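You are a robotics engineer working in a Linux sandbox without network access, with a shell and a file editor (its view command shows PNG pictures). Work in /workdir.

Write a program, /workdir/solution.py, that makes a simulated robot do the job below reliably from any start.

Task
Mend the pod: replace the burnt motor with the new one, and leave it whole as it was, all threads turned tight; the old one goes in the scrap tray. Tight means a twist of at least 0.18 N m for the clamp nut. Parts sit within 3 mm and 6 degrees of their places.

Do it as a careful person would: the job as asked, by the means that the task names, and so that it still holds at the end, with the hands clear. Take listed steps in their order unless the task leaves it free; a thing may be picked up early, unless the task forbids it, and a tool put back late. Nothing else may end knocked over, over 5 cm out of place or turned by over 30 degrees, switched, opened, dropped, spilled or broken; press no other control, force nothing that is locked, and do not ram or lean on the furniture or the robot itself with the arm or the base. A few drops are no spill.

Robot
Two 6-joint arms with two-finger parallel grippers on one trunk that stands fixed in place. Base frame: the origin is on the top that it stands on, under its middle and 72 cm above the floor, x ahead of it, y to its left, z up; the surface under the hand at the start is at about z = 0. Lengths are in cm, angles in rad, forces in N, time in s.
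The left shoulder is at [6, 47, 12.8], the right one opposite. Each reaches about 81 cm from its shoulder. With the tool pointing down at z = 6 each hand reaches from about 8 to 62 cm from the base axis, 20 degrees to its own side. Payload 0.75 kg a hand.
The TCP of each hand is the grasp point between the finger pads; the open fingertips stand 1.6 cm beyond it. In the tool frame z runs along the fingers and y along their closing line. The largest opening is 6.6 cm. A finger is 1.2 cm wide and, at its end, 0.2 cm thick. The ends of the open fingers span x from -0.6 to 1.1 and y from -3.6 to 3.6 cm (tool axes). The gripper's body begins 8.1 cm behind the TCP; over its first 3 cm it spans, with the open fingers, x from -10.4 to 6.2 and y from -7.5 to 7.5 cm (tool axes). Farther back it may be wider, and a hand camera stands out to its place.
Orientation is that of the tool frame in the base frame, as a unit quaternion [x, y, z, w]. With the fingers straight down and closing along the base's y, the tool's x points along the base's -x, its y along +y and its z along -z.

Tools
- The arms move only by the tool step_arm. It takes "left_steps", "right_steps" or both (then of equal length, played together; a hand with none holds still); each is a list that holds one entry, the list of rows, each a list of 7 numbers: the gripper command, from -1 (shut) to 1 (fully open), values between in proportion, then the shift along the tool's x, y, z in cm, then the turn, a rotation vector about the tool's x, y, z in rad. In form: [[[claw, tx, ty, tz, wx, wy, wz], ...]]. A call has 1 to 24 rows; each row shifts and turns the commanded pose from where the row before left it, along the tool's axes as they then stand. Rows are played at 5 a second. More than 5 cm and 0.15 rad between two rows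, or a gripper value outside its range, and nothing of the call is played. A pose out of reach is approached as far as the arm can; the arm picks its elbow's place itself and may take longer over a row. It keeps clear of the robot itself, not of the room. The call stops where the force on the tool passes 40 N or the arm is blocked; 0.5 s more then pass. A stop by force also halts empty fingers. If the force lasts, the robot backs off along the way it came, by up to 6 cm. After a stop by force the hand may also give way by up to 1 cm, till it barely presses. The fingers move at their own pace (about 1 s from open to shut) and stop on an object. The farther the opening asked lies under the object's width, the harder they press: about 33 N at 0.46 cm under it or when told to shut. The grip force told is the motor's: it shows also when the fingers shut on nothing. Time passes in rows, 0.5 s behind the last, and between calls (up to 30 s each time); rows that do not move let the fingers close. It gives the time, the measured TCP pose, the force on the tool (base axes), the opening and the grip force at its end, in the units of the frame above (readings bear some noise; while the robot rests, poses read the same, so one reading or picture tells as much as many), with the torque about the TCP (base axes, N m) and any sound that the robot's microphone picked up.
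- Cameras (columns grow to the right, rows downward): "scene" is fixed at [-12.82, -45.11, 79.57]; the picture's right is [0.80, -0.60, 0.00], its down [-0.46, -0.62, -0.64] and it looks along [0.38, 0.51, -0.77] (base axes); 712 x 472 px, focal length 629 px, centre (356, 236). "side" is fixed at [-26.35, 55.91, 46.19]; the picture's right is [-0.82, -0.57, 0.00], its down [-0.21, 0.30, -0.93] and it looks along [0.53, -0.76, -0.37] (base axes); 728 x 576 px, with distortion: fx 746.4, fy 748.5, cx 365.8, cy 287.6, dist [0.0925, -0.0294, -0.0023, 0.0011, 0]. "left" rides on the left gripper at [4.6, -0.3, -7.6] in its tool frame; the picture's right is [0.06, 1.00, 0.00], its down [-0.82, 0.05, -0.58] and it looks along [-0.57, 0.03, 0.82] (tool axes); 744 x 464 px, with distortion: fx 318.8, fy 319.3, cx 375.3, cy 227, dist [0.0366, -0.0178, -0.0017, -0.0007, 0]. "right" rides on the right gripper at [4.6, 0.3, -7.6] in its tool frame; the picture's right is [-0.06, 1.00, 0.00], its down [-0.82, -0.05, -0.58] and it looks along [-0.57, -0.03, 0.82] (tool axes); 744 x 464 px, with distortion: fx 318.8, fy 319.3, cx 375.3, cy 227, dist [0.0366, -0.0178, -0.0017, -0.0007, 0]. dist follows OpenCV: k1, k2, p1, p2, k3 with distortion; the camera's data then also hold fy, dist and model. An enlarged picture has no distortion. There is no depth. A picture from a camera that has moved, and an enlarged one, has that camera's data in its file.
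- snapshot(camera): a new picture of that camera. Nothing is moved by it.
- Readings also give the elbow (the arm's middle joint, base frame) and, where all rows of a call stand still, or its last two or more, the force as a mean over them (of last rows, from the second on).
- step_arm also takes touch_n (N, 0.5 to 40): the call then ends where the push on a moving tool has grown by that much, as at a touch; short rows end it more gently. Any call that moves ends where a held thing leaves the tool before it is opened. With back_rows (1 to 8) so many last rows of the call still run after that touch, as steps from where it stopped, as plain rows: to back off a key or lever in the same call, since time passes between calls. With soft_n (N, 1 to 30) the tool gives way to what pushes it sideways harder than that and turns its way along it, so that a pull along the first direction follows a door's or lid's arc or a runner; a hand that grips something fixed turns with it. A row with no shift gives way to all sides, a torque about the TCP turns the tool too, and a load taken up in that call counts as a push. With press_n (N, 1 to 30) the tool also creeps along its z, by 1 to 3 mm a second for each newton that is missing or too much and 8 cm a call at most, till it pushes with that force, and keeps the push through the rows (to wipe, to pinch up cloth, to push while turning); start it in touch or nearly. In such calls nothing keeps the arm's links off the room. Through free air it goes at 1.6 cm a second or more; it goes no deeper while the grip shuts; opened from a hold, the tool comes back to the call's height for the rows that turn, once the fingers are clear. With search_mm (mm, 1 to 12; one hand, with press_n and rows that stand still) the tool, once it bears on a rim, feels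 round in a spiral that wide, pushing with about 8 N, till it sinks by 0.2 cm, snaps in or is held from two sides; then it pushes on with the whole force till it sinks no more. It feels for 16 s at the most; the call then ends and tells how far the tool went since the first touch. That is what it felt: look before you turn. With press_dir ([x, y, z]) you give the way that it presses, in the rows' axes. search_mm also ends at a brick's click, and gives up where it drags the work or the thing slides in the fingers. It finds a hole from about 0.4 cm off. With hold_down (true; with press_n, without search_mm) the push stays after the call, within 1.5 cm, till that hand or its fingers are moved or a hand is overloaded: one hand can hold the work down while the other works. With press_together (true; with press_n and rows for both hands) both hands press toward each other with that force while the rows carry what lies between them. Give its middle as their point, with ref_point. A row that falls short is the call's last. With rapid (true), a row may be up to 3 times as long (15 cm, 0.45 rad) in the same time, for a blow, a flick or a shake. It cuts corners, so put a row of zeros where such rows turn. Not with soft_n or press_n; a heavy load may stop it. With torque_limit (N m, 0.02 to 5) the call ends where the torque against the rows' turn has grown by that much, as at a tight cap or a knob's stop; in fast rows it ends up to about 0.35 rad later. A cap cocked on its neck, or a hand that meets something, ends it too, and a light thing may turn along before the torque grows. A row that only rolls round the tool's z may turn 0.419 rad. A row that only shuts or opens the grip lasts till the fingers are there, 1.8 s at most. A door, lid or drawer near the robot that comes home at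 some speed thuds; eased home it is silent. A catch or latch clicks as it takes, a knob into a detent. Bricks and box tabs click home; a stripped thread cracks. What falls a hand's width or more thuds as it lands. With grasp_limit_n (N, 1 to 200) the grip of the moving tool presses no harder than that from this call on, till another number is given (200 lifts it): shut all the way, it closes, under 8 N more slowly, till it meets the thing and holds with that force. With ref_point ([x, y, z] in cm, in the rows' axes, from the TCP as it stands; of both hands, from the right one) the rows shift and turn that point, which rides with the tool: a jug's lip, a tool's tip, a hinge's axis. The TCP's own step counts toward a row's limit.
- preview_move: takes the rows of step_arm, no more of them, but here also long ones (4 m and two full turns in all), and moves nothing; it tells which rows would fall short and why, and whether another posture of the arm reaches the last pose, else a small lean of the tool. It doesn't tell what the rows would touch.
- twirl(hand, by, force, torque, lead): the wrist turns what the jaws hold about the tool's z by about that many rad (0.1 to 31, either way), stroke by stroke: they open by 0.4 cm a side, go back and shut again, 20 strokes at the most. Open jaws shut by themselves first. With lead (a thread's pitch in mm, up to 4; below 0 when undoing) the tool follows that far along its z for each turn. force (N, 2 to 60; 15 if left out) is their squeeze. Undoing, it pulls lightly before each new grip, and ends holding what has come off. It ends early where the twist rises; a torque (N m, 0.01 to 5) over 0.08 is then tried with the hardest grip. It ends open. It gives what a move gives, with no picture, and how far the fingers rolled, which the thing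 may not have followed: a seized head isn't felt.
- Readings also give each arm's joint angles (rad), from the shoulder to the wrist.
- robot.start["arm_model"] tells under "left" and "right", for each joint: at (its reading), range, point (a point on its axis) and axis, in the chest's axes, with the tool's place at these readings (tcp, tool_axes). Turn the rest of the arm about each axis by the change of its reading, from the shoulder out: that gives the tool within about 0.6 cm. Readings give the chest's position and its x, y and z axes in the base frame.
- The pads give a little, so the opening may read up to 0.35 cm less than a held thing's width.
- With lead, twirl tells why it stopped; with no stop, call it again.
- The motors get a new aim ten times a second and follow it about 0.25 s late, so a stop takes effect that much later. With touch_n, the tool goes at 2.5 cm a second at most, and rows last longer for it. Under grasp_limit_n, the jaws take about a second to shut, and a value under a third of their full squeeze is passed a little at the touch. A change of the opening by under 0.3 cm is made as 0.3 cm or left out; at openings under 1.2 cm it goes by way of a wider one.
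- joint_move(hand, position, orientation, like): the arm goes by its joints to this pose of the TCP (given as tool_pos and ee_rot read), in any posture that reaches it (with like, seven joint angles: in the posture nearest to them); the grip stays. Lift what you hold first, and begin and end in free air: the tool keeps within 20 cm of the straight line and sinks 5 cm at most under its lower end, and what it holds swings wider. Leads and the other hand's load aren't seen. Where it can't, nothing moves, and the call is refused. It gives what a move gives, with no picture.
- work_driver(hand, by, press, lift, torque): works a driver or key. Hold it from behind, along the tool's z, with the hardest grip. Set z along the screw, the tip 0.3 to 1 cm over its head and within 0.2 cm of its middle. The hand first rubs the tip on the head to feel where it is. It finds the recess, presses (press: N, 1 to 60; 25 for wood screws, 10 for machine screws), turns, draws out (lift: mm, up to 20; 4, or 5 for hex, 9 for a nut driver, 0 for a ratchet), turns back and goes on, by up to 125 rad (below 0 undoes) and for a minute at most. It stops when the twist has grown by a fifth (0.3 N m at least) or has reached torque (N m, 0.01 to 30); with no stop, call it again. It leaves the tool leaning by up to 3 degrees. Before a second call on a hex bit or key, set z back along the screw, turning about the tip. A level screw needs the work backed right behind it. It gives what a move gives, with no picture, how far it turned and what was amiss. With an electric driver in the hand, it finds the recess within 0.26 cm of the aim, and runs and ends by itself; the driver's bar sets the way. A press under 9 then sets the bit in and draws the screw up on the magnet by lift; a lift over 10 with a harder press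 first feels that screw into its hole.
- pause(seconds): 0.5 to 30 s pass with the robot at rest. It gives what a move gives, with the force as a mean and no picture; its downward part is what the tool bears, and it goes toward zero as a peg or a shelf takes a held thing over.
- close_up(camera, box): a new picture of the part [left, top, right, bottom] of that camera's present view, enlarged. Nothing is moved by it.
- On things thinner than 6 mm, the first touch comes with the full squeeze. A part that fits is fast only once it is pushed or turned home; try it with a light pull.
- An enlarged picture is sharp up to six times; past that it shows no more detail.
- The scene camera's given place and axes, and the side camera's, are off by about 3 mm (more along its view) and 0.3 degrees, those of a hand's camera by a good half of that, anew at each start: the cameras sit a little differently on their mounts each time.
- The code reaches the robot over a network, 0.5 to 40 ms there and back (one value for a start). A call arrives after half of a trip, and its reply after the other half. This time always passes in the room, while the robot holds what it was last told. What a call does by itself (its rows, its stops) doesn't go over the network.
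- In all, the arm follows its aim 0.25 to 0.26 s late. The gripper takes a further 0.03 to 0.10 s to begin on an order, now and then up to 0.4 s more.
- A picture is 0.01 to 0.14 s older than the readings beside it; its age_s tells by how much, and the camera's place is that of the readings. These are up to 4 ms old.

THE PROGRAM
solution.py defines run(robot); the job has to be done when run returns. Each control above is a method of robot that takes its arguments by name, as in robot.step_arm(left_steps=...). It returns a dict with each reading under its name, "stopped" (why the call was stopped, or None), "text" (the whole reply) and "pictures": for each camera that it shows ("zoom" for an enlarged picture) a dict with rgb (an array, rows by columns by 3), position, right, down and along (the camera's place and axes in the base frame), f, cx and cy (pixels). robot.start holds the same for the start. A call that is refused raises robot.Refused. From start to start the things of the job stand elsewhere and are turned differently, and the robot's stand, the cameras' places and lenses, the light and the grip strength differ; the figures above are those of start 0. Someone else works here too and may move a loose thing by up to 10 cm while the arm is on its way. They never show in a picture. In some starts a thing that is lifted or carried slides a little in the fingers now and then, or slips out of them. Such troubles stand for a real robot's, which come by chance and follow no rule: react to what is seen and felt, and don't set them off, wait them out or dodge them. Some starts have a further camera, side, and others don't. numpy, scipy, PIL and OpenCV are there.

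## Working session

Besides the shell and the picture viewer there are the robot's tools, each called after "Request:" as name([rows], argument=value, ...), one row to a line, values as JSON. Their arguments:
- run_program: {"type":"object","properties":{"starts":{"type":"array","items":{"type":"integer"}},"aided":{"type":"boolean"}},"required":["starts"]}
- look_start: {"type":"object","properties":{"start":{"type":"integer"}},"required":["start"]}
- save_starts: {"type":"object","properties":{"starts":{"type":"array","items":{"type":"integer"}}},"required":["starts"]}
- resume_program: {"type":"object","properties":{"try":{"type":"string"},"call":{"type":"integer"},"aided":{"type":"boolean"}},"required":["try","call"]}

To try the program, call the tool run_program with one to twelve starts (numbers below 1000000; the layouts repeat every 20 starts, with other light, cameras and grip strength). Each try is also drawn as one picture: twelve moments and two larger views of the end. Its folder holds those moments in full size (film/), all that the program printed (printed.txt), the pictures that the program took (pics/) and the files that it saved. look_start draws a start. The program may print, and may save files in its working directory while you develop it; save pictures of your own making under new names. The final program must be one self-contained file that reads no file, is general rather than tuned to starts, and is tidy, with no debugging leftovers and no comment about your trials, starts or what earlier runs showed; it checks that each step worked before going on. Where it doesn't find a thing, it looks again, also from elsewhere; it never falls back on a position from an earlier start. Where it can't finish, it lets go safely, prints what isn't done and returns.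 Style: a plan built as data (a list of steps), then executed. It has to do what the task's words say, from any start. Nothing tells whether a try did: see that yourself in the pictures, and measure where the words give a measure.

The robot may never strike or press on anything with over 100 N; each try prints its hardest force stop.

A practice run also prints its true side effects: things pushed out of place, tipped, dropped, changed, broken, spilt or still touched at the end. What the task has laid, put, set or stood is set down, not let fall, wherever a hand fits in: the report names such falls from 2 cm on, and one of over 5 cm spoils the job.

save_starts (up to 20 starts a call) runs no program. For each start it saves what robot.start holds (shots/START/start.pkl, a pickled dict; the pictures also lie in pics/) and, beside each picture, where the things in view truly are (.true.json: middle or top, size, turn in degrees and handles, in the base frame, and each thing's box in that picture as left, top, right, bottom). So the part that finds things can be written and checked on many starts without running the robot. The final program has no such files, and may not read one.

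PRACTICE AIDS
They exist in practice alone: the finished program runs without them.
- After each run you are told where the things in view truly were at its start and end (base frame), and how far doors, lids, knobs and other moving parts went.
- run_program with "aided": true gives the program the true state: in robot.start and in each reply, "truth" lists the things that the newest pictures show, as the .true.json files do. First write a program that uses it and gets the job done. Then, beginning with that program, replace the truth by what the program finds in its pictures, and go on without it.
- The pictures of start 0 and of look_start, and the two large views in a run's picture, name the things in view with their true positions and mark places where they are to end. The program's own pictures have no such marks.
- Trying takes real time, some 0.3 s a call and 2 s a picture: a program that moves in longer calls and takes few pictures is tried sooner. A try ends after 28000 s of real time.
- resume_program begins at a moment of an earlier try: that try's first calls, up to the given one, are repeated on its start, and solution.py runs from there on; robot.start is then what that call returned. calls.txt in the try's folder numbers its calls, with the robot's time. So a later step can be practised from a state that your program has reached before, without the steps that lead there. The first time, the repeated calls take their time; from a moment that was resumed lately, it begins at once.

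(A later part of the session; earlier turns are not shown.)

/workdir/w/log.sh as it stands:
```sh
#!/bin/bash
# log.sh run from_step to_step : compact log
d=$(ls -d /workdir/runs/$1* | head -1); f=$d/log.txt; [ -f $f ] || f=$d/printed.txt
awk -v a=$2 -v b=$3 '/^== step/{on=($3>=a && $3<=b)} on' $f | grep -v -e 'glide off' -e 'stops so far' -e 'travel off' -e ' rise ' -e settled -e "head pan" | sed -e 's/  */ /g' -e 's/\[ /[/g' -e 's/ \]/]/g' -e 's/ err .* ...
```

```bash
cd /workdir && w/log.sh 029_start176 7 8 230 | tail -n 150 | cut -c1-230
```

```text
 tight -2.478 -2.48 [0.9 0.8 1.4] [-0.06 0.01 -0.02] 2.45 true [2.8 0.1 4.9] yaw -63.0 tilt 0
 tight -2.395 -2.38 [-1.7 -1.4 2.2] [0.08 -0.01 0.08] 2.45 true [2.8 0.1 4.9] yaw -63.0 tilt 0
 tight -2.374 -2.36 [-1.1 -2.2 2.4] [0.04 -0.02 0.1] 2.45 true [2.8 0.1 4.9] yaw -63.0 tilt 0
 tight -2.358 -2.34 [-1.7 -2.5 2.3] [0.1 -0.03 0.14] 2.45 true [2.8 0.1 4.9] yaw -63.0 tilt 0
 tight -2.332 -2.32 [-0.8 -1.1 0.2] [0.05 -0.03 0.12] 2.43 true [2.8 0.1 4.9] yaw -63.0 tilt 0
 tight -2.309 -2.3 [-1.7 -1.7 0.3] [0.05 -0.07 0.08] 2.43 true [2.8 0.1 4.9] yaw -63.0 tilt 0
 tight -2.29 -2.28 [-0.7 -1. 0.2] [0. -0.03 0.04] 2.43 true [2.8 0.1 4.9] yaw -63.0 tilt 0
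 tight -2.18 -2.18 [-1.2 -1.5 2.5] [0.12 -0.06 0.] 2.43 true [2.8 0.1 4.9] yaw -63.0 tilt 0
 tight -2.091 -2.08 [0.4 -0.4 3.4] [-0.08 0.12 0.04] 2.45 true [2.8 0.1 4.9] yaw -63.0 tilt 0
 tight -1.998 -1.98 [1.2 0.8 4.2] [-0.11 0.1 0.29] 2.45 true [2.8 0.1 4.9] yaw -63.0 tilt 0
 tight -1.984 -1.96 [-0.5 -2.6 0.9] [0.03 -0.01 0.3] 2.45 true [2.8 0.1 4.9] yaw -63.0 tilt 0
 tight -1.963 -1.94 [0. -2.2 0.1] [0.04 -0.02 0.27] 2.45 true [2.8 0.1 4.9] yaw -63.0 tilt 0
 tight -1.946 -1.92 [0.5 -0.8 0.2] [-0.02 0. 0.28] 2.45 true [2.8 0.1 4.9] yaw -63.0 tilt 0
 tight -1.918 -1.9 [-0.2 -2.4 -0.9] [0.08 -0.03 0.19] 2.45 true [2.8 0.1 4.9] yaw -64.0 tilt 0
 tight -1.899 -1.88 [-0.8 -1.4 0.2] [0.04 -0.03 0.19] 2.45 true [2.8 0.1 4.9] yaw -64.0 tilt 0
 tight -1.88 -1.86 [2.5 0.3 0.] [-0.01 0.03 0.22] 2.45 true [2.8 0.1 4.9] yaw -64.0 tilt 0
 tight -1.859 -1.84 [0.3 -0.7 -0.4] [0.05 -0.05 0.19] 2.45 true [2.8 0.1 4.9] yaw -64.0 tilt 0
 tight -1.824 -1.82 [0.7 -2.3 0.] [0.1 -0.02 0.02] 2.45 true [2.8 0.1 4.9] yaw -64.0 tilt 0
 tight -1.731 -1.72 [1.6 -3. 0.3] [0.13 -0.06 0.09] 2.43 true [2.8 0.1 4.9] yaw -64.0 tilt 0
 tight -1.707 -1.7 [0.8 -3.4 -0.2] [0.05 -0.02 0.09] 2.43 true [2.8 0.1 4.9] yaw -64.0 tilt 0
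 tight -1.691 -1.68 [1.6 -2.4 3.3] [-0.05 -0.05 0.13] 2.43 true [2.8 0.1 4.9] yaw -64.0 tilt 0
 tight -1.676 -1.66 [1. -4. 1.8] [0.01 -0.05 0.14] 2.43 true [2.8 0.1 4.9] yaw -64.0 tilt 0
 tight -1.656 -1.64 [0.1 -4.8 2.1] [-0.01 -0.03 0.19] 2.43 true [2.8 0.1 4.9] yaw -64.0 tilt 0
 tight -1.641 -1.62 [2.2 0.3 3.3] [-0.1 0.03 0.19] 2.43 true [2.8 0.1 4.9] yaw -64.0 tilt 0
 tight -1.618 -1.6 [1.2 -5.5 1.1] [-0.01 -0.04 0.24] 2.43 true [2.8 0.1 4.9] yaw -64.0 tilt 0
 tight -1.578 -1.58 [0.9 -3.8 4.] [-0.03 -0.04 -0.03] 2.38 true [2.8 0.1 4.9] yaw -64.0 tilt 0
 tight -1.489 -1.48 [2. -5.4 1.7] [0.03 -0.02 0.08] 2.32 true [2.8 0.1 4.9] yaw -64.0 tilt 0
 tight -1.471 -1.46 [0.1 -6.8 -0.5] [0.04 -0.08 0.11] 2.3 true [2.8 0.1 4.9] yaw -64.0 tilt 0
 tight -1.452 -1.44 [2.5 -3.7 5.5] [-0.18 0.12 0.14] 2.3 true [2.8 0.1 4.9] yaw -64.0 tilt 0
 tight -1.429 -1.42 [-0.2 -6.2 7.8] [-0.07 0.06 0.16] 2.24 true [2.8 0.1 4.9] yaw -64.0 tilt 0
 [845 step_arm] ['stopped in row 1 (right hand): the held thing left the tool; the commanded pose is now the measured one']
 tight -1.403 -1.403 [2.2 2.8 1.1] [-0.1 0.07 0.01] 0.0 true [2.8 0.1 4.9] yaw -64.0 tilt 0
 tight -1.309 -1.303 [0.2 -0.7 -1.1] [0.07 -0.08 0.02] 0.0 true [2.7 0.1 4.9] yaw -64.0 tilt 0
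 tight -1.208 -1.203 [-1.7 -3.4 -1.] [0.09 -0.09 0.01] 0.0 true [2.7 0.1 4.9] yaw -64.0 tilt 0
 tight -1.108 -1.103 [-2.8 -4.1 -1.5] [0.08 -0.05 0.02] 0.0 true [2.7 0.1 4.9] yaw -64.0 tilt 0
 tight -1.004 -1.003 [1.4 0.5 0.6] [-0.06 0.08 0.] 0.0 true [2.7 0.1 4.9] yaw -64.0 tilt 0
 tight -0.906 -0.903 [-0.2 -0.6 -0.9] [-0.03 0. 0.01] 0.0 true [2.7 0.1 4.9] yaw -64.0 tilt 0
 tight -0.805 -0.803 [-0.5 -0.4 -1.] [0.06 -0.04 -0.03] 0.0 true [2.7 0.1 4.9] yaw -64.0 tilt 0
 tight -0.707 -0.703 [-0.1 -1.4 0.8] [0.05 -0.01 0.03] 0.0 true [2.7 0.1 4.9] yaw -64.0 tilt 0
 tight -0.607 -0.603 [-1.5 -1.1 -0.7] [0.1 -0.08 0.06] 0.0 true [2.7 0.1 4.9] yaw -64.0 tilt 0
 tight -0.51 -0.503 [-0.5 -0.3 -0.1] [0.03 -0.04 -0.01] 0.0 true [2.7 0.1 4.9] yaw -64.0 tilt 0
 tight -0.412 -0.403 [-0.2 -0.3 -0.3] [0.07 -0.07 -0.01] 0.0 true [2.7 0.1 4.9] yaw -64.0 tilt 0
 tight -0.307 -0.303 [0.2 -0.5 0.] [0.03 -0.03 0.] 0.0 true [2.7 0.1 4.9] yaw -64.0 tilt 0
 tight -0.208 -0.203 [-1.3 -1.8 0.8] [0.02 -0.02 0.01] 0.0 true [2.7 0.1 4.9] yaw -64.0 tilt 0
 tight -0.11 -0.103 [0.2 0.3 -0.5] [-0.05 -0.04 -0.01] 0.0 true [2.7 0.1 4.9] yaw -64.0 tilt 0
 tight -0.007 -0.003 [-1.2 -1.4 -0.7] [0.1 -0.03 0.03] 0.0 true [2.7 0.1 4.9] yaw -64.0 tilt 0
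 tight 0.089 0.097 [-0.2 -0.7 0.4] [0.05 -0.06 0.04] 0.0 true [2.7 0.1 4.9] yaw -64.0 tilt 0
 tight 0.195 0.197 [1.2 1.7 -0.3] [0.06 -0.04 0.02] 0.0 true [2.7 0.1 4.9] yaw -64.0 tilt 0
 tight 0.293 0.297 [2.2 2. 1.2] [-0.04 0.02 0.03] 0.0 true [2.7 0.1 4.9] yaw -64.0 tilt 0
 tight 0.389 0.397 [1. 1.6 -2.] [0.06 -0.08 0.03] 0.0 true [2.7 0.1 4.9] yaw -64.0 tilt 0
 tight 0.489 0.497 [-0.6 -2.1 -0.1] [0.07 -0.09 0.] 0.0 true [2.7 0.1 4.9] yaw -64.0 tilt 0
 tight 0.593 0.597 [-0.3 -2.8 -0.8] [0.06 -0.07 0.03] 0.0 true [2.7 0.1 4.9] yaw -64.0 tilt 0
 tight 0.688 0.697 [0.7 -2.3 1.5] [-0.04 -0.06 0.03] 0.0 true [2.7 0.1 4.9] yaw -64.0 tilt 0
 tight 0.789 0.797 [0.9 -1. 1.1] [-0.07 -0.01 0.05] 0.0 true [2.7 0.1 4.9] yaw -64.0 tilt 0
 tight 0.888 0.897 [2.7 -1.3 0.4] [-0.11 0.1 0.06] 0.0 true [2.7 0.1 4.9] yaw -64.0 tilt 0
 tight 0.988 0.997 [1.9 -2.7 0.2] [-0.02 -0.05 0.04] 0.0 true [2.7 0.1 4.9] yaw -64.0 tilt 0
 tight 1.087 1.097 [2.1 -2.7 -0.6] [-0.03 -0.07 0.01] 0.0 true [2.7 0.1 4.9] yaw -64.0 tilt 0
 tight 1.185 1.197 [0.8 -5.8 0.4] [0.05 -0.06 0.06] 0.0 true [2.7 0.1 4.9] yaw -64.0 tilt 0
 tight 1.286 1.297 [1.3 -4.9 -0.1] [0.01 0. 0.06] 0.0 true [2.7 0.1 4.9] yaw -64.0 tilt 0
 tight 1.389 1.397 [2.3 -1.9 1.1] [-0.19 0.06 0.02] 0.0 true [2.7 0.1 4.9] yaw -64.0 tilt 0
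 tight 1.492 1.497 [0. -6.2 -1.5] [0.07 -0.08 0.02] 0.0 true [2.7 0.1 4.9] yaw -64.0 tilt 0
 tight 1.593 1.597 [2.1 -2.2 1.1] [-0.13 0.07 0.01] 0.0 true [2.7 0.1 4.9] yaw -64.0 tilt 0
 tight 1.689 1.697 [-0.2 -5.2 -2.5] [0.04 -0.12 0.07] 0.0 true [2.7 0.1 4.9] yaw -64.0 tilt 0
 tight 1.794 1.797 [0.8 -4.4 -1.] [-0.03 -0.07 0.02] 0.0 true [2.7 0.1 4.9] yaw -64.0 tilt 0
 tight 1.894 1.897 [2.1 -2. -0.5] [-0.03 -0.04 0.05] 0.0 true [2.7 0.1 4.9] yaw -64.0 tilt 0
 tight 1.993 1.997 [0.8 -2.7 -0.8] [-0.04 -0.05 0.01] 0.0 true [2.7 0.1 4.9] yaw -64.0 tilt 0
 tight 2.091 2.097 [0.7 -4.5 -1.1] [-0.03 -0.09 0.03] 0.0 true [2.7 0.1 4.9] yaw -64.0 tilt 0
 tight 2.192 2.197 [0.7 -2.2 0.1] [-0.04 -0.05 0.02] 0.0 true [2.7 0.1 4.9] yaw -64.0 tilt 0
 tight 2.29 2.297 [0.9 -1.4 -0.6] [-0.01 -0.05 0.01] 0.0 true [2.7 0.1 4.9] yaw -64.0 tilt 0
 tight 2.396 2.397 [0.9 -3.2 -0.8] [0.1 -0.07 -0.02] 0.0 true [2.7 0.1 4.9] yaw -64.0 tilt 0
 tight 2.489 2.497 [-0.3 -2.8 -0.3] [0.01 -0.06 -0.02] 0.0 true [2.7 0.1 4.9] yaw -64.0 tilt 0
 tight 2.594 2.597 [0.7 0. 0.4] [0.01 0.07 0.03] 0.0 true [2.7 0.1 4.9] yaw -64.0 tilt 0
 look p888 r 0.67/145 tcp [5.63 -1.72 6.81] yaw -94 w 3.27
 sight nut 0.82/50 pod [2.72 0.05 4.14] [-0.36 0.04 0.08] | true [2.7 0.1 5.1] yaw -64.0 tilt 1
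Trouble: tighten the clamp nut: the nut isn't tight
 look p896 r 0.81/238 tcp [2.83 -0.14 9.59] yaw -92 w 3.4
 friction [-0.01 0.02 0.06]
 look p909 r 0.75/181 tcp [2.64 -0.13 7.18] yaw -160 w 3.4
 sight nut 0.90/63 pod [2.76 0.01 4.12] [-0.03 0.28 0.06] | true [2.7 0.1 4.9] yaw -64.0 tilt 0
Trouble: tighten the clamp nut: the fingers didn't get hold of the nut
 look p923 r 0.79/216 tcp [2.81 -0. 9.34] yaw -159 w 3.4
 friction [-0.09 0.06 -0.01]
 look p938 r 0.78/181 tcp [2.91 0.15 7.26] yaw -160 w 3.4
 sight nut 0.88/58 pod [2.75 0.01 4.09] [-0.07 0.22 -0.01] | true [2.8 0.1 4.9] yaw -64.0 tilt 0
Trouble: tighten the clamp nut: the fingers didn't get hold of the nut
 look p954 r 0.83/219 tcp [2.81 0.19 9.59] yaw -160 w 3.4
 friction [0.12 -0.02 0.03]
 look p963 r 0.79/184 tcp [2.73 0.15 7.15] yaw -160 w 3.4
 sight nut 0.90/61 pod [2.75 0.03 4.12] [-0.08 0.2 0.05] | true [2.8 0. 4.9] yaw -64.0 tilt 0
 [971 step_arm] ['stopped in row 1 (right hand): the held thing left the tool; the commanded pose is now the measured one']
 tight -2.487 -2.487 [-1.4 -1.4 -2.1] [0.07 -0.06 0.03] 0.0 true [2.8 0. 4.9] yaw -64.0 tilt 0
 tight -2.395 -2.387 [0.9 0. 0.1] [-0.04 0.09 0.02] 0.0 true [2.8 0. 4.9] yaw -64.0 tilt 0
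 tight -2.29 -2.287 [0.1 0.2 0.4] [-0.06 0.04 0.] 0.0 true [2.8 0. 4.9] yaw -64.0 tilt 0
 tight -2.19 -2.187 [2.2 2.6 1.2] [-0.07 0.11 0.] 0.0 true [2.8 0. 4.9] yaw -64.0 tilt 0
 tight -2.091 -2.087 [0.1 -0.1 1.2] [0. 0.02 0.] 0.0 true [2.8 0. 4.9] yaw -64.0 tilt 0
 tight -1.99 -1.987 [-0.1 -1.5 0.5] [0.09 0. -0.01] 0.0 true [2.8 0. 4.9] yaw -64.0 tilt 0
 tight -1.894 -1.887 [0.9 1.7 0.9] [-0.1 0.03 0.02] 0.0 true [2.8 0. 4.9] yaw -64.0 tilt 0
 tight -1.794 -1.787 [-0.9 -2. -1.3] [0.07 0.02 0.] 0.0 true [2.8 0. 4.9] yaw -64.0 tilt 0
 tight -1.688 -1.687 [-1.8 -1.3 -0.9] [0.03 0. -0.01] 0.0 true [2.8 0. 4.9] yaw -64.0 tilt 0
 tight -1.593 -1.587 [0.3 -0.4 0.3] [-0.02 0.03 0.] 0.0 true [2.8 0. 4.9] yaw -64.0 tilt 0
 tight -1.492 -1.487 [-0.7 -1.3 0.1] [0.13 -0.02 0.] 0.0 true [2.8 0. 4.9] yaw -64.0 tilt 0
 tight -1.389 -1.387 [0.1 0.9 -0.3] [0.02 0.05 0.01] 0.0 true [2.8 0. 4.9] yaw -64.0 tilt 0
 tight -1.29 -1.287 [1.1 1.3 0.8] [-0.04 0.05 -0.01] 0.0 true [2.8 0. 4.9] yaw -64.0 tilt 0
 tight -1.187 -1.187 [0.8 1.1 -0.2] [-0.05 0.04 0.06] 0.0 true [2.8 0. 4.9] yaw -64.0 tilt 0
 tight -1.089 -1.087 [0.2 0.6 -0.2] [0.03 0. 0.03] 0.0 true [2.8 0. 4.9] yaw -64.0 tilt 0
 tight -0.993 -0.987 [0.8 2.1 0.] [-0.11 0. 0.01] 0.0 true [2.8 0. 4.9] yaw -64.0 tilt 0
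 tight -0.894 -0.887 [0.2 0.4 0.1] [0.04 0. 0.03] 0.0 true [2.8 0. 4.9] yaw -64.0 tilt 0
 tight -0.791 -0.787 [-2. -1.9 -1.3] [0.07 0.01 -0.01] 0.0 true [2.8 0. 4.9] yaw -64.0 tilt 0
 tight -0.691 -0.687 [-1.3 -0.1 0.] [0.04 -0.03 -0.06] 0.0 true [2.8 0. 4.9] yaw -64.0 tilt 0
 tight -0.59 -0.587 [-0.7 -0.9 -0.2] [0.06 0. 0.] 0.0 true [2.8 0. 4.9] yaw -64.0 tilt 0
 tight -0.49 -0.487 [1.4 -1.2 -0.3] [0.05 0.01 0.01] 0.0 true [2.8 0. 4.9] yaw -64.0 tilt 0
 tight -0.389 -0.387 [-1. -3.1 -1.4] [0.12 0.01 0.05] 0.0 true [2.8 0. 4.9] yaw -64.0 tilt 0
 tight -0.29 -0.287 [-2.1 -2.7 -1.2] [0.13 -0.06 -0.04] 0.0 true [2.8 0. 4.9] yaw -64.0 tilt 0
 tight -0.188 -0.187 [-0.9 -2.4 -1.4] [0.05 0.03 0.01] 0.0 true [2.8 0. 4.9] yaw -64.0 tilt 0
 tight -0.087 -0.087 [-1. -2. -0.8] [0. 0.03 0.] 0.0 true [2.8 0. 4.9] yaw -64.0 tilt 0
 tight 0.007 0.013 [-1.2 -2.9 0.] [0.03 -0.03 0.03] 0.0 true [2.8 0. 4.9] yaw -64.0 tilt 0
 tight 0.105 0.113 [0. 0.2 0.4] [-0.11 0.05 -0.01] 0.0 true [2.8 0. 4.9] yaw -64.0 tilt 0
 tight 0.211 0.213 [1. 0.8 0.3] [-0.05 0.07 -0.04] 0.0 true [2.8 0. 4.9] yaw -64.0 tilt 0
 tight 0.305 0.313 [0.3 2. -0.2] [-0.02 0.04 -0.01] 0.0 true [2.8 0. 4.9] yaw -64.0 tilt 0
 tight 0.412 0.413 [1.1 2.2 0.6] [0.01 0.06 0.] 0.0 true [2.8 0. 4.9] yaw -64.0 tilt 0
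 tight 0.506 0.513 [0.7 1.2 0.2] [-0.08 0.05 0.01] 0.0 true [2.8 0. 4.9] yaw -64.0 tilt 0
 tight 0.609 0.613 [1.4 1.6 0.7] [-0.06 0.07 0.01] 0.0 true [2.8 0. 4.9] yaw -64.0 tilt 0
 tight 0.71 0.713 [1.6 1. 1.5] [-0.03 0.09 0.] 0.0 true [2.8 0. 4.9] yaw -64.0 tilt 0
 tight 0.805 0.813 [-0.8 -1.8 -0.5] [0.03 0.02 0.01] 0.0 true [2.8 0. 4.9] yaw -64.0 tilt 0
 tight 0.911 0.913 [0. -0.6 0.2] [0.07 0.03 0.04] 0.0 true [2.8 0. 4.9] yaw -64.0 tilt 0
 tight 1.011 1.013 [-2.6 -2.4 -0.7] [0.1 -0.03 -0.01] 0.0 true [2.8 0. 4.9] yaw -64.0 tilt 0
 tight 1.108 1.113 [-0.7 -0.6 -0.2] [0.09 -0.03 -0.03] 0.0 true [2.8 0. 4.9] yaw -64.0 tilt 0
 tight 1.206 1.213 [-1.3 -1.8 -1.5] [0.11 -0.04 -0.04] 0.0 true [2.8 0. 4.9] yaw -64.0 tilt 0
 tight 1.309 1.313 [0.5 1.4 -0.6] [0.04 -0.01 0.03] 0.0 true [2.8 0. 4.9] yaw -64.0 tilt 0
 tight 1.407 1.413 [-1.3 -2. -0.6] [0.1 -0.02 0.01] 0.0 true [2.8 0. 4.9] yaw -64.0 tilt 0
 tight 1.51 1.513 [-1.8 -1.9 0.4] [0.09 -0.05 -0.01] 0.0 true [2.8 0. 4.9] yaw -64.0 tilt 0
 tight 1.611 1.613 [-0.3 -2. 0.2] [0.03 -0.03 0.01] 0.0 true [2.8 0. 4.9] yaw -64.0 tilt 0
 tight 1.709 1.713 [2.2 1.6 0.7] [-0.06 0.06 -0.01] 0.0 true [2.8 0. 4.9] yaw -64.0 tilt 0
 tight 1.81 1.813 [0.5 0.9 0.7] [-0.03 0.04 -0.02] 0.0 true [2.8 0. 4.9] yaw -64.0 tilt 0
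 tight 1.906 1.913 [-0.4 1.1 0.1] [0.04 0.08 0.03] 0.0 true [2.8 0. 4.9] yaw -64.0 tilt 0
 tight 2.005 2.013 [1.2 0.6 -0.5] [0.05 0.01 -0.02] 0.0 true [2.8 0. 4.9] yaw -64.0 tilt 0
 tight 2.11 2.113 [-0.6 -1.2 0.] [0.06 -0.04 -0.03] 0.0 true [2.8 0. 4.9] yaw -64.0 tilt 0
 tight 2.213 2.213 [-0.2 0.3 0.7] [0. 0.06 0.01] 0.0 true [2.8 0. 4.9] yaw -64.0 tilt 0
 tight 2.307 2.313 [-1. 0.4 0.2] [0.02 -0.04 0.] 0.0 true [2.8 0. 4.9] yaw -64.0 tilt 0
 tight 2.41 2.413 [-1.7 -2.9 -0.8] [0.09 -0.02 -0.02] 0.0 true [2.8 0. 4.9] yaw -64.0 tilt 0
 tight 2.506 2.513 [-1.2 -2.3 -1.1] [0.1 0.01 0.] 0.0 true [2.8 0. 4.9] yaw -64.0 tilt 0
 look p1024 r 0.76/234 tcp [3.06 0.01 7.25] yaw -87 w 3.4
 sight nut 0.86/57 pod [2.78 -0.07 4.04] [-0.18 0.02 0.12] | true [2.8 0. 4.9] yaw -64.0 tilt 0
Trouble: tighten the clamp nut: the nut isn't tight
 look p1034 r 0.78/226 tcp [2.73 0.03 9.26] yaw -87 w 3.4
 friction [0.06 -0.01 0.]
 look p1047 r 0.80/191 tcp [2.75 0.11 7.26] yaw -160 w 3.4
 sight nut 0.87/59 pod [2.75 0.05 4.11] [-0.13 0.2 0.04] | true [2.8 0. 4.9] yaw -64.0 tilt 0
Trouble: tighten the clamp nut: the fingers didn't get hold of the nut
Not done: tighten the clamp nut
```

```bash
cd /workdir && w/log.sh 029_start176 7 8 250 | grep -v "glide off" | awk '/tight -?[0-9]/{c++; if (c%6!=1) next} {print}' | cut -c1-250 | head -n 90
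```

```text
== step 7 screw the clamp nut on (call 390, 470 s, real 275 s)
 take nut right width 2.54 cost 0.00 lean 1 askew 0
 look p401 r 0.00/0 tcp [9.48 -7.64 5.21] yaw -14 w 3.38
 sight nut 0.96/70 pod [8.99 -7.55 -0.01] [1.17 -0.72 -163.88] | true [9.1 -7.6 0.8] yaw -47.0 tilt 0
 look p405 r 0.00/0 tcp [9.33 -7.6 4.48] yaw -14 w 3.38
 sight nut 0.95/72 pod [9.02 -7.51 -0.01] [1.1 -0.65 -164.65] | true [9.1 -7.6 0.8] yaw -47.0 tilt 0
 look p425 r 0.91/274 tcp [3.35 -0.02 8.71] yaw -14 w 2.45
 sight nut 0.86/62 pod [2.93 0.03 6.46] [0.94 0.06 -165.18] | true [3. 0. 7.2] yaw -47.0 tilt 1
 look p429 r 0.89/274 tcp [3.23 -0.08 8.81] yaw -14 w 2.45
 sight nut 0.93/67 pod [2.79 -0.04 6.57] [0.4 -0.18 -165.16] | true [2.9 -0.1 7.3] yaw -46.0 tilt 1
 look p436 r 0.89/273 tcp [3.24 -0.04 8.14] yaw -13 w 2.45
 sight nut 0.93/66 pod [2.8 0. 5.9] [0.01 0.32 -164.6] | true [2.9 0. 6.7] yaw -45.0 tilt 2
 look p445 r 0.85/266 tcp [3.23 -0.01 7.03] yaw -14 w 2.45
 sight nut 0.94/67 pod [2.79 0.02 4.8] [1.38 -1.34 -164.17] | true [2.9 0. 5.5] yaw -46.0 tilt 0
 look p447 r 0.85/262 tcp [3.24 -0.01 6.97] yaw -14 w 3.36
 sight nut 0.97/72 pod [2.78 0.02 4.8] [0.38 -0.66 -164.6] | true [2.9 0. 5.5] yaw -46.0 tilt 0
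 look p452 r 0.77/255 tcp [2.49 -0.17 7.3] yaw -139 w 3.36
 sight nut 0.88/58 pod [2.79 0.03 4.81] [-0.04 0.08 0.04] | true [2.9 0. 5.5] yaw -46.0 tilt 0
 stroke False 2.892 [-0.05 -0.03 -0.21] [0.4 1.4 3.3] [-0.02 0.14 0.03] 2.55
 look p464 r 0.78/237 tcp [2.8 0.09 7.24] yaw -139 w 3.44
 sight nut 0.94/59 pod [2.78 0.01 4.69] [-0.38 0.11 0.04] | true [2.8 0. 5.5] yaw -15.0 tilt 0
 stroke False 2.894 [-0.01 -0.03 -0.19] [0.2 -0.5 3.7] [-0.02 0.1 0.01] 2.51
 look p479 r 0.78/232 tcp [2.92 0.18 7.05] yaw -138 w 3.4
 sight nut 0.87/55 pod [2.77 0.03 4.57] [-0.24 0.18 -0.01] | true [2.8 0. 5.4] yaw 14.0 tilt 0
 stroke False 2.896 [0.02 0.13 -0.09] [-0.4 -1.4 0.] [0.13 0. 0.02] 2.51
 look p488 r 0.84/261 tcp [2.81 -0.06 6.92] yaw -139 w 3.5
 sight nut 0.91/59 pod [2.78 -0.01 4.49] [0. 0.05 0.03] | true [2.8 0. 5.3] yaw 40.0 tilt 0
 stroke False 2.892 [0.01 -0.02 -0.01] [-1.9 -3.4 -0.2] [0.07 0.04 0.04] 2.55
 look p493 r 0.83/258 tcp [2.83 -0.07 6.88] yaw -139 w 3.46
 sight nut 0.91/59 pod [2.78 -0.03 4.42] [0.1 0.2 0.11] | true [2.8 0. 5.2] yaw 69.0 tilt 0
 stroke False 2.89 [-0.03 -0.13 -0.12] [1.5 2.2 1.8] [-0.06 0.14 -0.01] 2.51
 look p504 r 0.82/254 tcp [2.82 -0.03 6.89] yaw -138 w 3.51
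 sight nut 0.91/59 pod [2.77 -0. 4.28] [-0.35 0.14 0.03] | true [2.8 0. 5.1] yaw 104.0 tilt 0
 [513 step_arm] ['stopped in row 15 (right hand): the held thing left the tool; the commanded pose is now the measured one']
 stroke True 1.599 [-0.18 -0.17 0.29] [-1.9 -2.5 -1.6] [0.04 -0.09 0.03] 0.0
== step 8 tighten the clamp nut (call 513, 642 s, real 370 s)
 friction [0.02 0.06 0.]
 look p520 r 0.79/187 tcp [2.76 0.03 7.15] yaw -160 w 3.4
 sight nut 0.84/58 pod [2.74 0.03 4.27] [-0.02 0.13 -0.01] | true [2.8 0. 5.] yaw 246.0 tilt 0
 tight -2.489 -2.48 [0.5 0.7 5.2] [0.09 -0.01 0.06] 2.49 true [2.8 0. 5.] yaw 246.0 tilt 0
 tight -1.888 -1.88 [1.4 1. 5.1] [-0.26 0.11 0.03] 2.49 true [2.8 0. 5.] yaw 211.0 tilt 0
 tight -1.288 -1.28 [-0.1 -0.8 4.1] [-0.1 0.22 0.05] 2.49 true [2.8 0. 5.] yaw 177.0 tilt 0
 tight -0.686 -0.68 [0.1 -1.8 1.8] [-0.1 0.16 0.01] 2.49 true [2.8 0. 5.] yaw 142.0 tilt 0
 tight -0.082 -0.08 [-2.7 -2.8 0.6] [-0.04 -0.03 0.02] 2.49 true [2.8 0. 5.] yaw 108.0 tilt 0
 tight 0.431 0.44 [-1.9 0.2 2.7] [-0.26 -0.02 0.06] 2.49 true [2.8 0. 5.] yaw 79.0 tilt 0
 tight 0.951 0.96 [-1.9 1. 0.3] [-0.29 0.05 0.05] 2.49 true [2.8 0. 5.] yaw 49.0 tilt 0
 tight 1.55 1.56 [1.3 5.8 1.6] [-0.18 0.18 0.02] 2.45 true [2.8 0. 5.] yaw 16.0 tilt 0
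 tight 2.155 2.16 [-1.2 1.5 -1.4] [0.18 -0.01 0.05] 2.45 true [2.8 0. 5.] yaw -19.0 tilt 0
 look p579 r 0.76/255 tcp [2.92 0.01 6.68] yaw -90 w 3.46
 sight nut 0.81/57 pod [2.78 -0.05 4.07] [-0.14 0.02 -0.] | true [2.8 0. 4.9] yaw -40.0 tilt 0
Trouble: tighten the clamp nut: the nut isn't tight
 look p593 r 0.79/240 tcp [2.82 0.12 9.47] yaw -89 w 3.46
 friction [0.02 0.03 0.03]
 look p613 r 0.73/185 tcp [2.5 0.02 7.18] yaw -160 w 3.46
 sight nut 0.83/57 pod [2.73 0.04 4.06] [-0.31 0.07 -0.01] | true [2.8 0. 4.9] yaw -40.0 tilt 0
 tight -2.412 -2.402 [4.4 8.1 0.7] [-0.05 0.04 0.05] 2.45 true [2.8 0. 4.9] yaw -41.0 tilt 0
 [620 step_arm] ['stopped in row 1 (right hand): the held thing left the tool; the commanded pose is now the measured one']
 [621 step_arm] ['stopped in row 1 (right hand): the held thing left the tool; the commanded pose is now the measured one']
 tight -1.845 -1.843 [0.2 1.1 0.4] [0.01 0.01 0.07] 0.0 true [2.8 0. 4.9] yaw -47.0 tilt 0
 tight -1.246 -1.243 [0.8 0.3 -0.7] [-0.06 0.07 0.02] 0.0 true [2.8 0. 4.9] yaw -47.0 tilt 0
 tight -0.649 -0.643 [-0.2 1. 0.2] [-0.01 -0.01 0.02] 0.0 true [2.8 0. 4.9] yaw -47.0 tilt 0
 tight -0.047 -0.043 [0. -2.7 -1.1] [0.08 0. 0.] 0.0 true [2.8 0. 4.9] yaw -47.0 tilt 0
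 tight 0.553 0.557 [1.5 3. 1.2] [-0.11 0.04 0.02] 0.0 true [2.8 0. 4.9] yaw -47.0 tilt 0
 tight 1.152 1.157 [-0.6 -1.1 0.7] [-0.05 0.04 0.02] 0.0 true [2.8 0. 4.9] yaw -47.0 tilt 0
 tight 1.752 1.757 [1.1 2.5 0.7] [-0.09 0.04 0.01] 0.0 true [2.8 0. 4.9] yaw -47.0 tilt 0
 tight 2.351 2.357 [0.2 -2.6 -1.] [0.04 -0.05 0.] 0.0 true [2.8 0. 4.9] yaw -47.0 tilt 0
 look p671 r 0.79/261 tcp [3.05 -0.11 7.2] yaw -90 w 3.4
 sight nut 0.85/58 pod [2.78 -0.05 4.06] [-0.22 0.06 -0.06] | true [2.8 0. 4.9] yaw -47.0 tilt 0
Trouble: tighten the clamp nut: the nut isn't tight
 look p682 r 0.82/236 tcp [2.92 -0.15 9.28] yaw -90 w 3.4
 friction [-0.1 0.05 0.02]
 look p698 r 0.78/189 tcp [2.57 -0.05 7.01] yaw -160 w 3.4
 sight nut 0.90/63 pod [2.77 0.02 4.13] [0.05 0.19 -0.01] | true [2.8 0. 4.9] yaw -47.0 tilt 0
 tight -2.431 -2.42 [2.3 0.9 -0.3] [0.01 -0.15 0.1] 2.45 true [2.8 0. 4.9] yaw -51.0 tilt 0
 tight -2.316 -2.3 [2.7 2.2 -0.1] [-0.05 -0.09 0.21] 2.45 true [2.8 0. 4.9] yaw -58.0 tilt 0
 tight -2.192 -2.18 [2.7 2.1 -0.1] [0.06 -0.11 0.24] 2.43 true [2.8 0. 4.9] yaw -61.0 tilt 0
 tight -2.082 -2.06 [-0.2 -1.1 0.1] [0.05 -0.1 0.24] 2.45 true [2.8 0. 4.9] yaw -62.0 tilt 0
 tight -1.958 -1.94 [1.1 -0.5 -0.3] [0.16 -0.11 0.25] 2.45 true [2.8 0. 4.9] yaw -63.0 tilt 0
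 [735 step_arm] ['stopped in row 1 (right hand): the held thing left the tool; the commanded pose is now the measured one']
 tight -1.662 -1.662 [1.5 3. 1.5] [-0.1 0.07 0.02] 0.0 true [2.8 0.1 4.9] yaw -63.0 tilt 0
 tight -1.07 -1.062 [1.2 1. 0.4] [-0.11 0.03 0.01] 0.0 true [2.8 0.1 4.9] yaw -63.0 tilt 0
 tight -0.466 -0.462 [0.8 1.2 1.2] [-0.07 0.09 -0.02] 0.0 true [2.8 0.1 4.9] yaw -63.0 tilt 0
 tight 0.134 0.138 [0. -0.2 -0.5] [0.09 -0.02 -0.02] 0.0 true [2.8 0.1 4.9] yaw -63.0 tilt 0
 tight 0.73 0.738 [0.5 -5.7 -0.4] [0. -0.05 0.05] 0.0 true [2.8 0.1 4.9] yaw -63.0 tilt 0
 tight 1.325 1.338 [1.8 -4.2 -0.8] [-0.06 -0.11 0.05] 0.0 true [2.8 0.1 4.9] yaw -63.0 tilt 0
 tight 1.936 1.938 [1.9 -3.1 -0.4] [0. 0. 0.02] 0.0 true [2.8 0.1 4.9] yaw -63.0 tilt 0
 tight 2.532 2.538 [-0.9 -1. 0.4] [0. -0.03 0.] 0.0 true [2.8 0.1 4.9] yaw -63.0 tilt 0
 look p780 r 0.61/130 tcp [5.68 -1.66 6.85] yaw -91 w 3.27
 sight nut 0.82/51 pod [2.74 0.05 4.18] [-0.47 -0.1 -0.04] | true [2.7 0.1 5.] yaw -63.0 tilt 1
Trouble: tighten the clamp nut: the nut isn't tight
```

```bash
cd /workdir && cat src/b_shapes.py; cat w/log.sh; cat w/dbg.py
```

```text
# ---------------------------------------------------------------- shapes of the things

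COLOURS = {
    "mat": (75, 160, 155), "wood": (205, 165, 115), "plate": (170, 165, 165), "dark": (55, 52, 52),
    "paper": (215, 205, 200), "red": (190, 42, 32), "brass": (150, 108, 35), "yellow": (190, 160, 35),
    "green": (40, 140, 70), "bore": (65, 45, 15), "burnt": (70, 52, 45), "scorch": (115, 72, 45), "steel": (100, 100, 98), "chrome": (155, 152, 150), "finger": (32, 30, 28),
}


class Solid:
    """A convex piece of a thing. Only a traced piece's outline is looked for in pictures."""

    def __init__(self, colour, points, traced=True):
        hull = ConvexHull(points)
        self.colour, self.traced = colour, traced
        self.points = np.asarray(points, float)[hull.vertices]
        self.faces = np.unique(hull.equations.round(6), axis=0)


class Cluster:
    """Placed solids, gathered for quick tests of distance."""

    def __init__(self, bodies):
        pieces = [(place(where, solid.points), solid.faces @ inv(where)) for solids, where in bodies for solid in solids]
        self.points, self.faces = (np.concatenate(column) for column in zip(*pieces))
        self.first_points, self.first_faces = (np.cumsum([0, *map(len, column[:-1])]) for column in zip(*pieces))

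    def outside(self, other, where):
        heights = place(where, other.points) @ self.faces[:, :3].T + self.faces[:, 3]
        return np.maximum.reduceat(np.minimum.reduceat(heights, other.first_points, 0), self.first_faces, 1)

    def room(self, points):
        """How far each point is from the nearest solid; it errs on the short side."""
        return np.maximum.reduceat(points @ self.faces[:, :3].T + self.faces[:, 3], self.first_faces, -1).min(-1)

    def clearance(self, other, where):
        """The least room between this and another cluster at a pose; it errs on the short side."""
        return np.maximum(self.outside(other, where), other.outside(self, inv(where)).T).min()


def block(xs, ys, zs, corner=0.0, edge=0.0):
    """Corner points of a box with rounded upright corners and rounded level edges."""
    arc = np.linspace(0, np.pi / 2, 4 if corner else 1)
    points = []
    for lean in np.linspace(0, np.pi / 2, 3 if edge else 1):
        radius, drop = corner - edge * (1 - np.cos(lean)), edge * (1 - np.sin(lean))
        for x, to_x in zip(xs, (-1, 1)):
            for y, to_y in zip(ys, (-1, 1)):
                for z in (zs[0] + drop, zs[1] - drop):
                    points += [(x + to_x * (radius * np.cos(a) - corner), y + to_y * (radius * np.sin(a) - corner), z)
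                               for a in arc]
    return np.array(points)


def turned(x, y, profile, sides=20):
    """Points of an upright round piece; profile lists (radius, height)."""
    around = np.linspace(0, 2 * np.pi, sides, endpoint=False)
    return np.array([(x + r * np.cos(a), y + r * np.sin(a), z) for r, z in profile for a in around])


def lying(points):
    """Lays an upright piece down along y."""
    return points[:, [0, 2, 1]]


def can(profile):
    """Points of a motor's body along y: round, with a flat above and below; profile lists (y, inset)."""
    arc = np.linspace(-1, 1, 7) * np.arcsin(1.1 / 1.4)
    return np.array([(side * (1.4 - inset) * np.cos(a), y, 1.1 + (1.4 - inset) * np.sin(a))
                     for side in (-1, 1) for a in arc for y, inset in profile])


def mirrored(colour, points, traced=True, axis=0):
    return [Solid(colour, points * np.where(np.arange(3) == axis, side, 1), traced) for side in (-1, 1)]


def motor(cap, body):
    return [Solid(cap, can([(-2.8, 0.13), (-2.7, 0.02), (-2.25, 0.02)])),
            Solid(body, can([(-2.25, 0), (1.2, 0)]), body != "steel"),
            Solid(body, lying(turned(0, 1.1, [(0.45, 1.2), (0.45, 1.5)], 8)), False),
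            Solid("brass", lying(turned(0, 1.1, [(0.39, 1.5), (0.39, 3.22)], 12))),
            *mirrored("brass", block((0.77, 0.83), (-3.3, -2.8), (0.9, 1.3)), False)]


def fingers(opening):
    """The two fingers in the tool's frame."""
    tip = np.array([(x, y, 1.57) for x in (-0.105, 0.89) for y in (-0.01, 0.16)]
                   + [(x, y, -2.0) for x in (-1.37, 1.55) for y in (0.33, 1.9)])
    shank = np.array([(x, y, -1.7) for x in (-1.4, 1.7) for y in (0.25, 2.0)]
                     + [(x, y, -6.5) for x in (-3.2, 3.0) for y in (0.3, 3.0)])
    apart = (0, opening / 2, 0)
    return mirrored("finger", tip + apart, True, 1) + mirrored("finger", shank + apart, False, 1)


PALM = [Solid("finger", block((-11, 6.8), (-8.1, 8.1), (-14, -7.6))),
        Solid("finger", block((2.5, 7), (-2.3, 2.3), (-9, -6.5)))]
MAT = [Solid("mat", block((-100, 100), (-100, 100), (-5, 0)), False)]
MAT_HEIGHT = 2.0
# The leaflet leans back from the board's far edge.
LEAFLET = [Solid("paper", [(x, y, z) for x, z in ((0.5, 0), (14, 26.5), (20, 0)) for y in (-60, 60)], False)]

# The pod's frame stands on the mat under the middle of the clamp; y runs along the motor to the gearbox.
POD = [*mirrored("wood", block((3.84, 4.84), (-5.03, 5.03), (0, 1))),
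       *mirrored("wood", block((-2.73, 2.73), (7.04, 8.04), (0, 1)), axis=1),
       Solid("plate", block((-3.79, 3.79), (-6.99, 6.99), (0, 1.2), 0.4, 0.1)),
       *mirrored("dark", block((0.746, 2.74), (1.03, 6.19), (1.1, 4.2), 0.1, 0.1)),
       Solid("dark", block((-0.746, 0.746), (3.1, 6.19), (1.1, 4.19)), False),
       Solid("paper", block((-2.0, 2.0), (3.3, 5.9), (4.2, 4.21))),
       Solid("yellow", block((-0.8, 0.8), (-6.71, -5.81), (1.1, 2.1), 0.1, 0.1)),
       Solid("dark", block((-1.6, 1.6), (-3.655, 1.1), (1.1, 1.4))),
       Solid("dark", block((-1.45, 1.45), (-3.655, -3.45), (1.1, 2.05))),
       *mirrored("dark", block((1.45, 1.69), (-3.585, -2.8), (1.1, 2.16))),
       *mirrored("dark", block((1.45, 1.69), (-0.19, 0.92), (1.1, 2.16))),
       *mirrored("steel", turned(2.8, 0, [(0.65, 1.1), (0.65, 3.5)], 10), False),
       Solid("steel", turned(-2.8, 0, [(0.27, 3.5), (0.27, 4.5), (0.15, 4.75)], 8), False),
       Solid("steel", turned(2.8, 0, [(0.3, 3.5), (0.3, 4.85), (0.17, 5.0)], 8), False),
       Solid("dark", turned(3.45, 4.0, [(3.25, 5.4), (3.25, 7.8)], 12)[:, ::-1], False),
       Solid("steel", turned(3.45, 4.0, [(0.3, 2.7), (0.3, 5.4)], 6)[:, ::-1], False)]

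# Each part's frame lies in the middle of its underside.
NUT = [Solid("brass", turned(0, 0, [(1.27, 0), (1.27, 1.5)], 32)),
       Solid("bore", turned(0, 0, [(0.303, 1.5), (0.303, 1.505)], 16)),
       Solid("bore", turned(0, 0, [(0.303, -0.005), (0.303, 0)], 16))]
CLAMP = [Solid("red", block((-3.7, 3.7), (-1, 1), (0, 0.6), 0.4, 0.08)),
         Solid("red", block((-1.29, 1.29), (-1, 1), (0.4, 1.4), 0.12, 0.12)),
         *mirrored("dark", turned(2.8, 0, [(0.34, 0.6), (0.34, 0.61)], 12))]
TRAY = [Solid("yellow", block((-5.3, 5.3), (-6.3, 6.3), (0, 0.4)), False),
        *mirrored("yellow", block((4.9, 5.3), (-6.3, 6.3), (0, 2.4))),
        *mirrored("yellow", block((-5.3, 5.3), (5.9, 6.3), (0, 2.4)), axis=1)]
NEW_MOTOR = [*motor("green", "steel"), Solid("paper", block((-0.7, 0.7), (-1.91, 0.71), (2.2, 2.22))),
             *(Solid("chrome", block((-0.86, 0.86), (-2.15, 1.13), heights)) for heights in ((-0.01, 0), (2.2, 2.21)))]

SHAPES = {"pod": POD, "tray": TRAY, "nut": NUT, "clamp": CLAMP, "burnt motor": motor("dark", "burnt"), "new motor": NEW_MOTOR}
SEATS = {"nut": flat(2.8, 0, 4.2), "clamp": flat(0, 0, 3.6),
         "burnt motor": flat(0, -0.6, 1.4), "new motor": flat(0, -0.6, 1.4)}
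# How high the nut stands over its seat where it leaves the thread.
THREAD = 0.6
# The turn that leaves a part's outline the same.
TWINS = {"nut": pose((0, 0, 1.5), (np.pi, 0, 0)), "clamp": flat(0, 0, 0, np.pi),
         "burnt motor": pose((0, 0, 2.2), (0, np.pi, 0)), "new motor": pose((0, 0, 2.2), (0, np.pi, 0))}
# Lines along the new motor's label: three through its print, then two through its blank margins.
LABEL = np.array([[(x, y, 2.22) for y in np.linspace(-1.6, 0.4, 41)] for x in (-0.15, 0, 0.15, -0.48, 0.48)])


def resting(name, turn):
    """A part that is turned so, with its lowest point on the mat at the base frame's origin."""
    return raised(turn, MAT_HEIGHT - min(place(turn, solid.points)[:, 2].min() for solid in SHAPES[name]))
#!/bin/bash
# log.sh run from_step to_step : compact log
d=$(ls -d /workdir/runs/$1* | head -1); f=$d/log.txt; [ -f $f ] || f=$d/printed.txt
awk -v a=$2 -v b=$3 '/^== step/{on=($3>=a && $3<=b)} on' $f | grep -v -e 'glide off' -e 'stops so far' -e 'travel off' -e ' rise ' -e settled -e "head pan" | sed -e 's/  */ /g' -e 's/\[ /[/g' -e 's/ \]/]/g' -e 's/ err .*\] w / w /' -e 's/moved .* in pod/pod/' | cut -c1-${4:-170}

# ---- development logging
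import pickle as _pickle, time as _time, os as _os
np.set_printoptions(precision=2, suppress=True, linewidth=250)
import builtins as _b
_out = open('log.txt', 'w')
def print(*a):
    _b.print(*a, file=_out, flush=True)
    if not str(a[0]).startswith((' ', '==')): _b.print(*a)
class Spy:
    def __init__(self, robot):
        self._r = robot; self.Refused = robot.Refused; self.n = 0; self.pic = None; self.start = robot.start; self.state = None
        self.truth = {}; self.note(robot.start); self.last = robot.start
        self.log = open('calls.log', 'w'); self.t0 = _time.time()
    def note(self, r):
        for t in r.get('truth') or []:
            if 'centre' in t: self.truth[t['name']] = t
    def true(self, name):
        key = {'nut': 'clamp nut', 'clamp': 'motor clamp', 'tray': 'scrap tray'}.get(name, name)
        t, p = self.truth.get(key), self.truth.get('teal work board')
        if not t or not p: return ''
        return 'true %s yaw %s tilt %s' % (np.round(np.array(t['centre']) - p['centre'] + (4, 0, -0.5), 1), t['yaw'] + 90, t['tilt'])
    def __getattr__(self, name):
        f = getattr(self._r, name)
        def call(**kw):
            r = f(**kw); self.n += 1
            short = {k: (v if not k.endswith('_steps') else '%d rows g%.2f sum %s' % (len(v[0]), v[0][-1][0], np.round(np.sum(v[0], 0)[1:], 3))) for k, v in kw.items()}
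            side = kw.get('hand') or ('left' if 'left_steps' in kw else 'right')
            line = '%d %s %s' % (self.n, name, short)
            if 'time_s' in r:
                self.last = r
                extra = [l for l in r['text'].split('\n') if not l.startswith(('left_', 'right_', 'chest', 'time_s', 'left joints', 'right joints'))]
                line += '\n      t%.1f p%s F%s T%s w%s g%s q%s stop=%s %s' % (r['time_s'], r[side + '_tool_pos'], r[side + '_contact_force'], r[side + '_wrist_torque'], r[side + '_grip_width'], r[side + '_grip_force'], r[side + '_joint angles'], r['stopped'], extra)
                extra = [l for l in extra if 'changed by as much' not in l and 'stops so far' not in l and 'head pan' not in l]
                if extra: print('  [%d %s] %s' % (self.n, name, extra))
            if r.get('pictures'):
                self.pic = self.n
                for c, p in r['pictures'].items():
                    cv2.imwrite('p%04d.png' % self.n, p['rgb'][:, :, ::-1])
                    _pickle.dump(dict(pic={k: v for k, v in p.items() if k != 'rgb'}, cam=kw.get('camera'), truth=r.get('truth')), open('p%04d.pkl' % self.n, 'wb'))
            self.note(r)
            self.log.write(line + '\n'); self.log.flush()
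            return r
        return call
    def keep(self, **data):
        name = 'p%04d.pkl' % self.pic
        d = _pickle.load(open(name, 'rb')); d.update(data); _pickle.dump(d, open(name, 'wb'))
    def checkpoint(self, job, number, title):
        print('== step %d %s (call %d, %.0f s, real %.0f s)' % (number, title, self.n, self.last.get('time_s', 0), _time.time() - self.t0))
```

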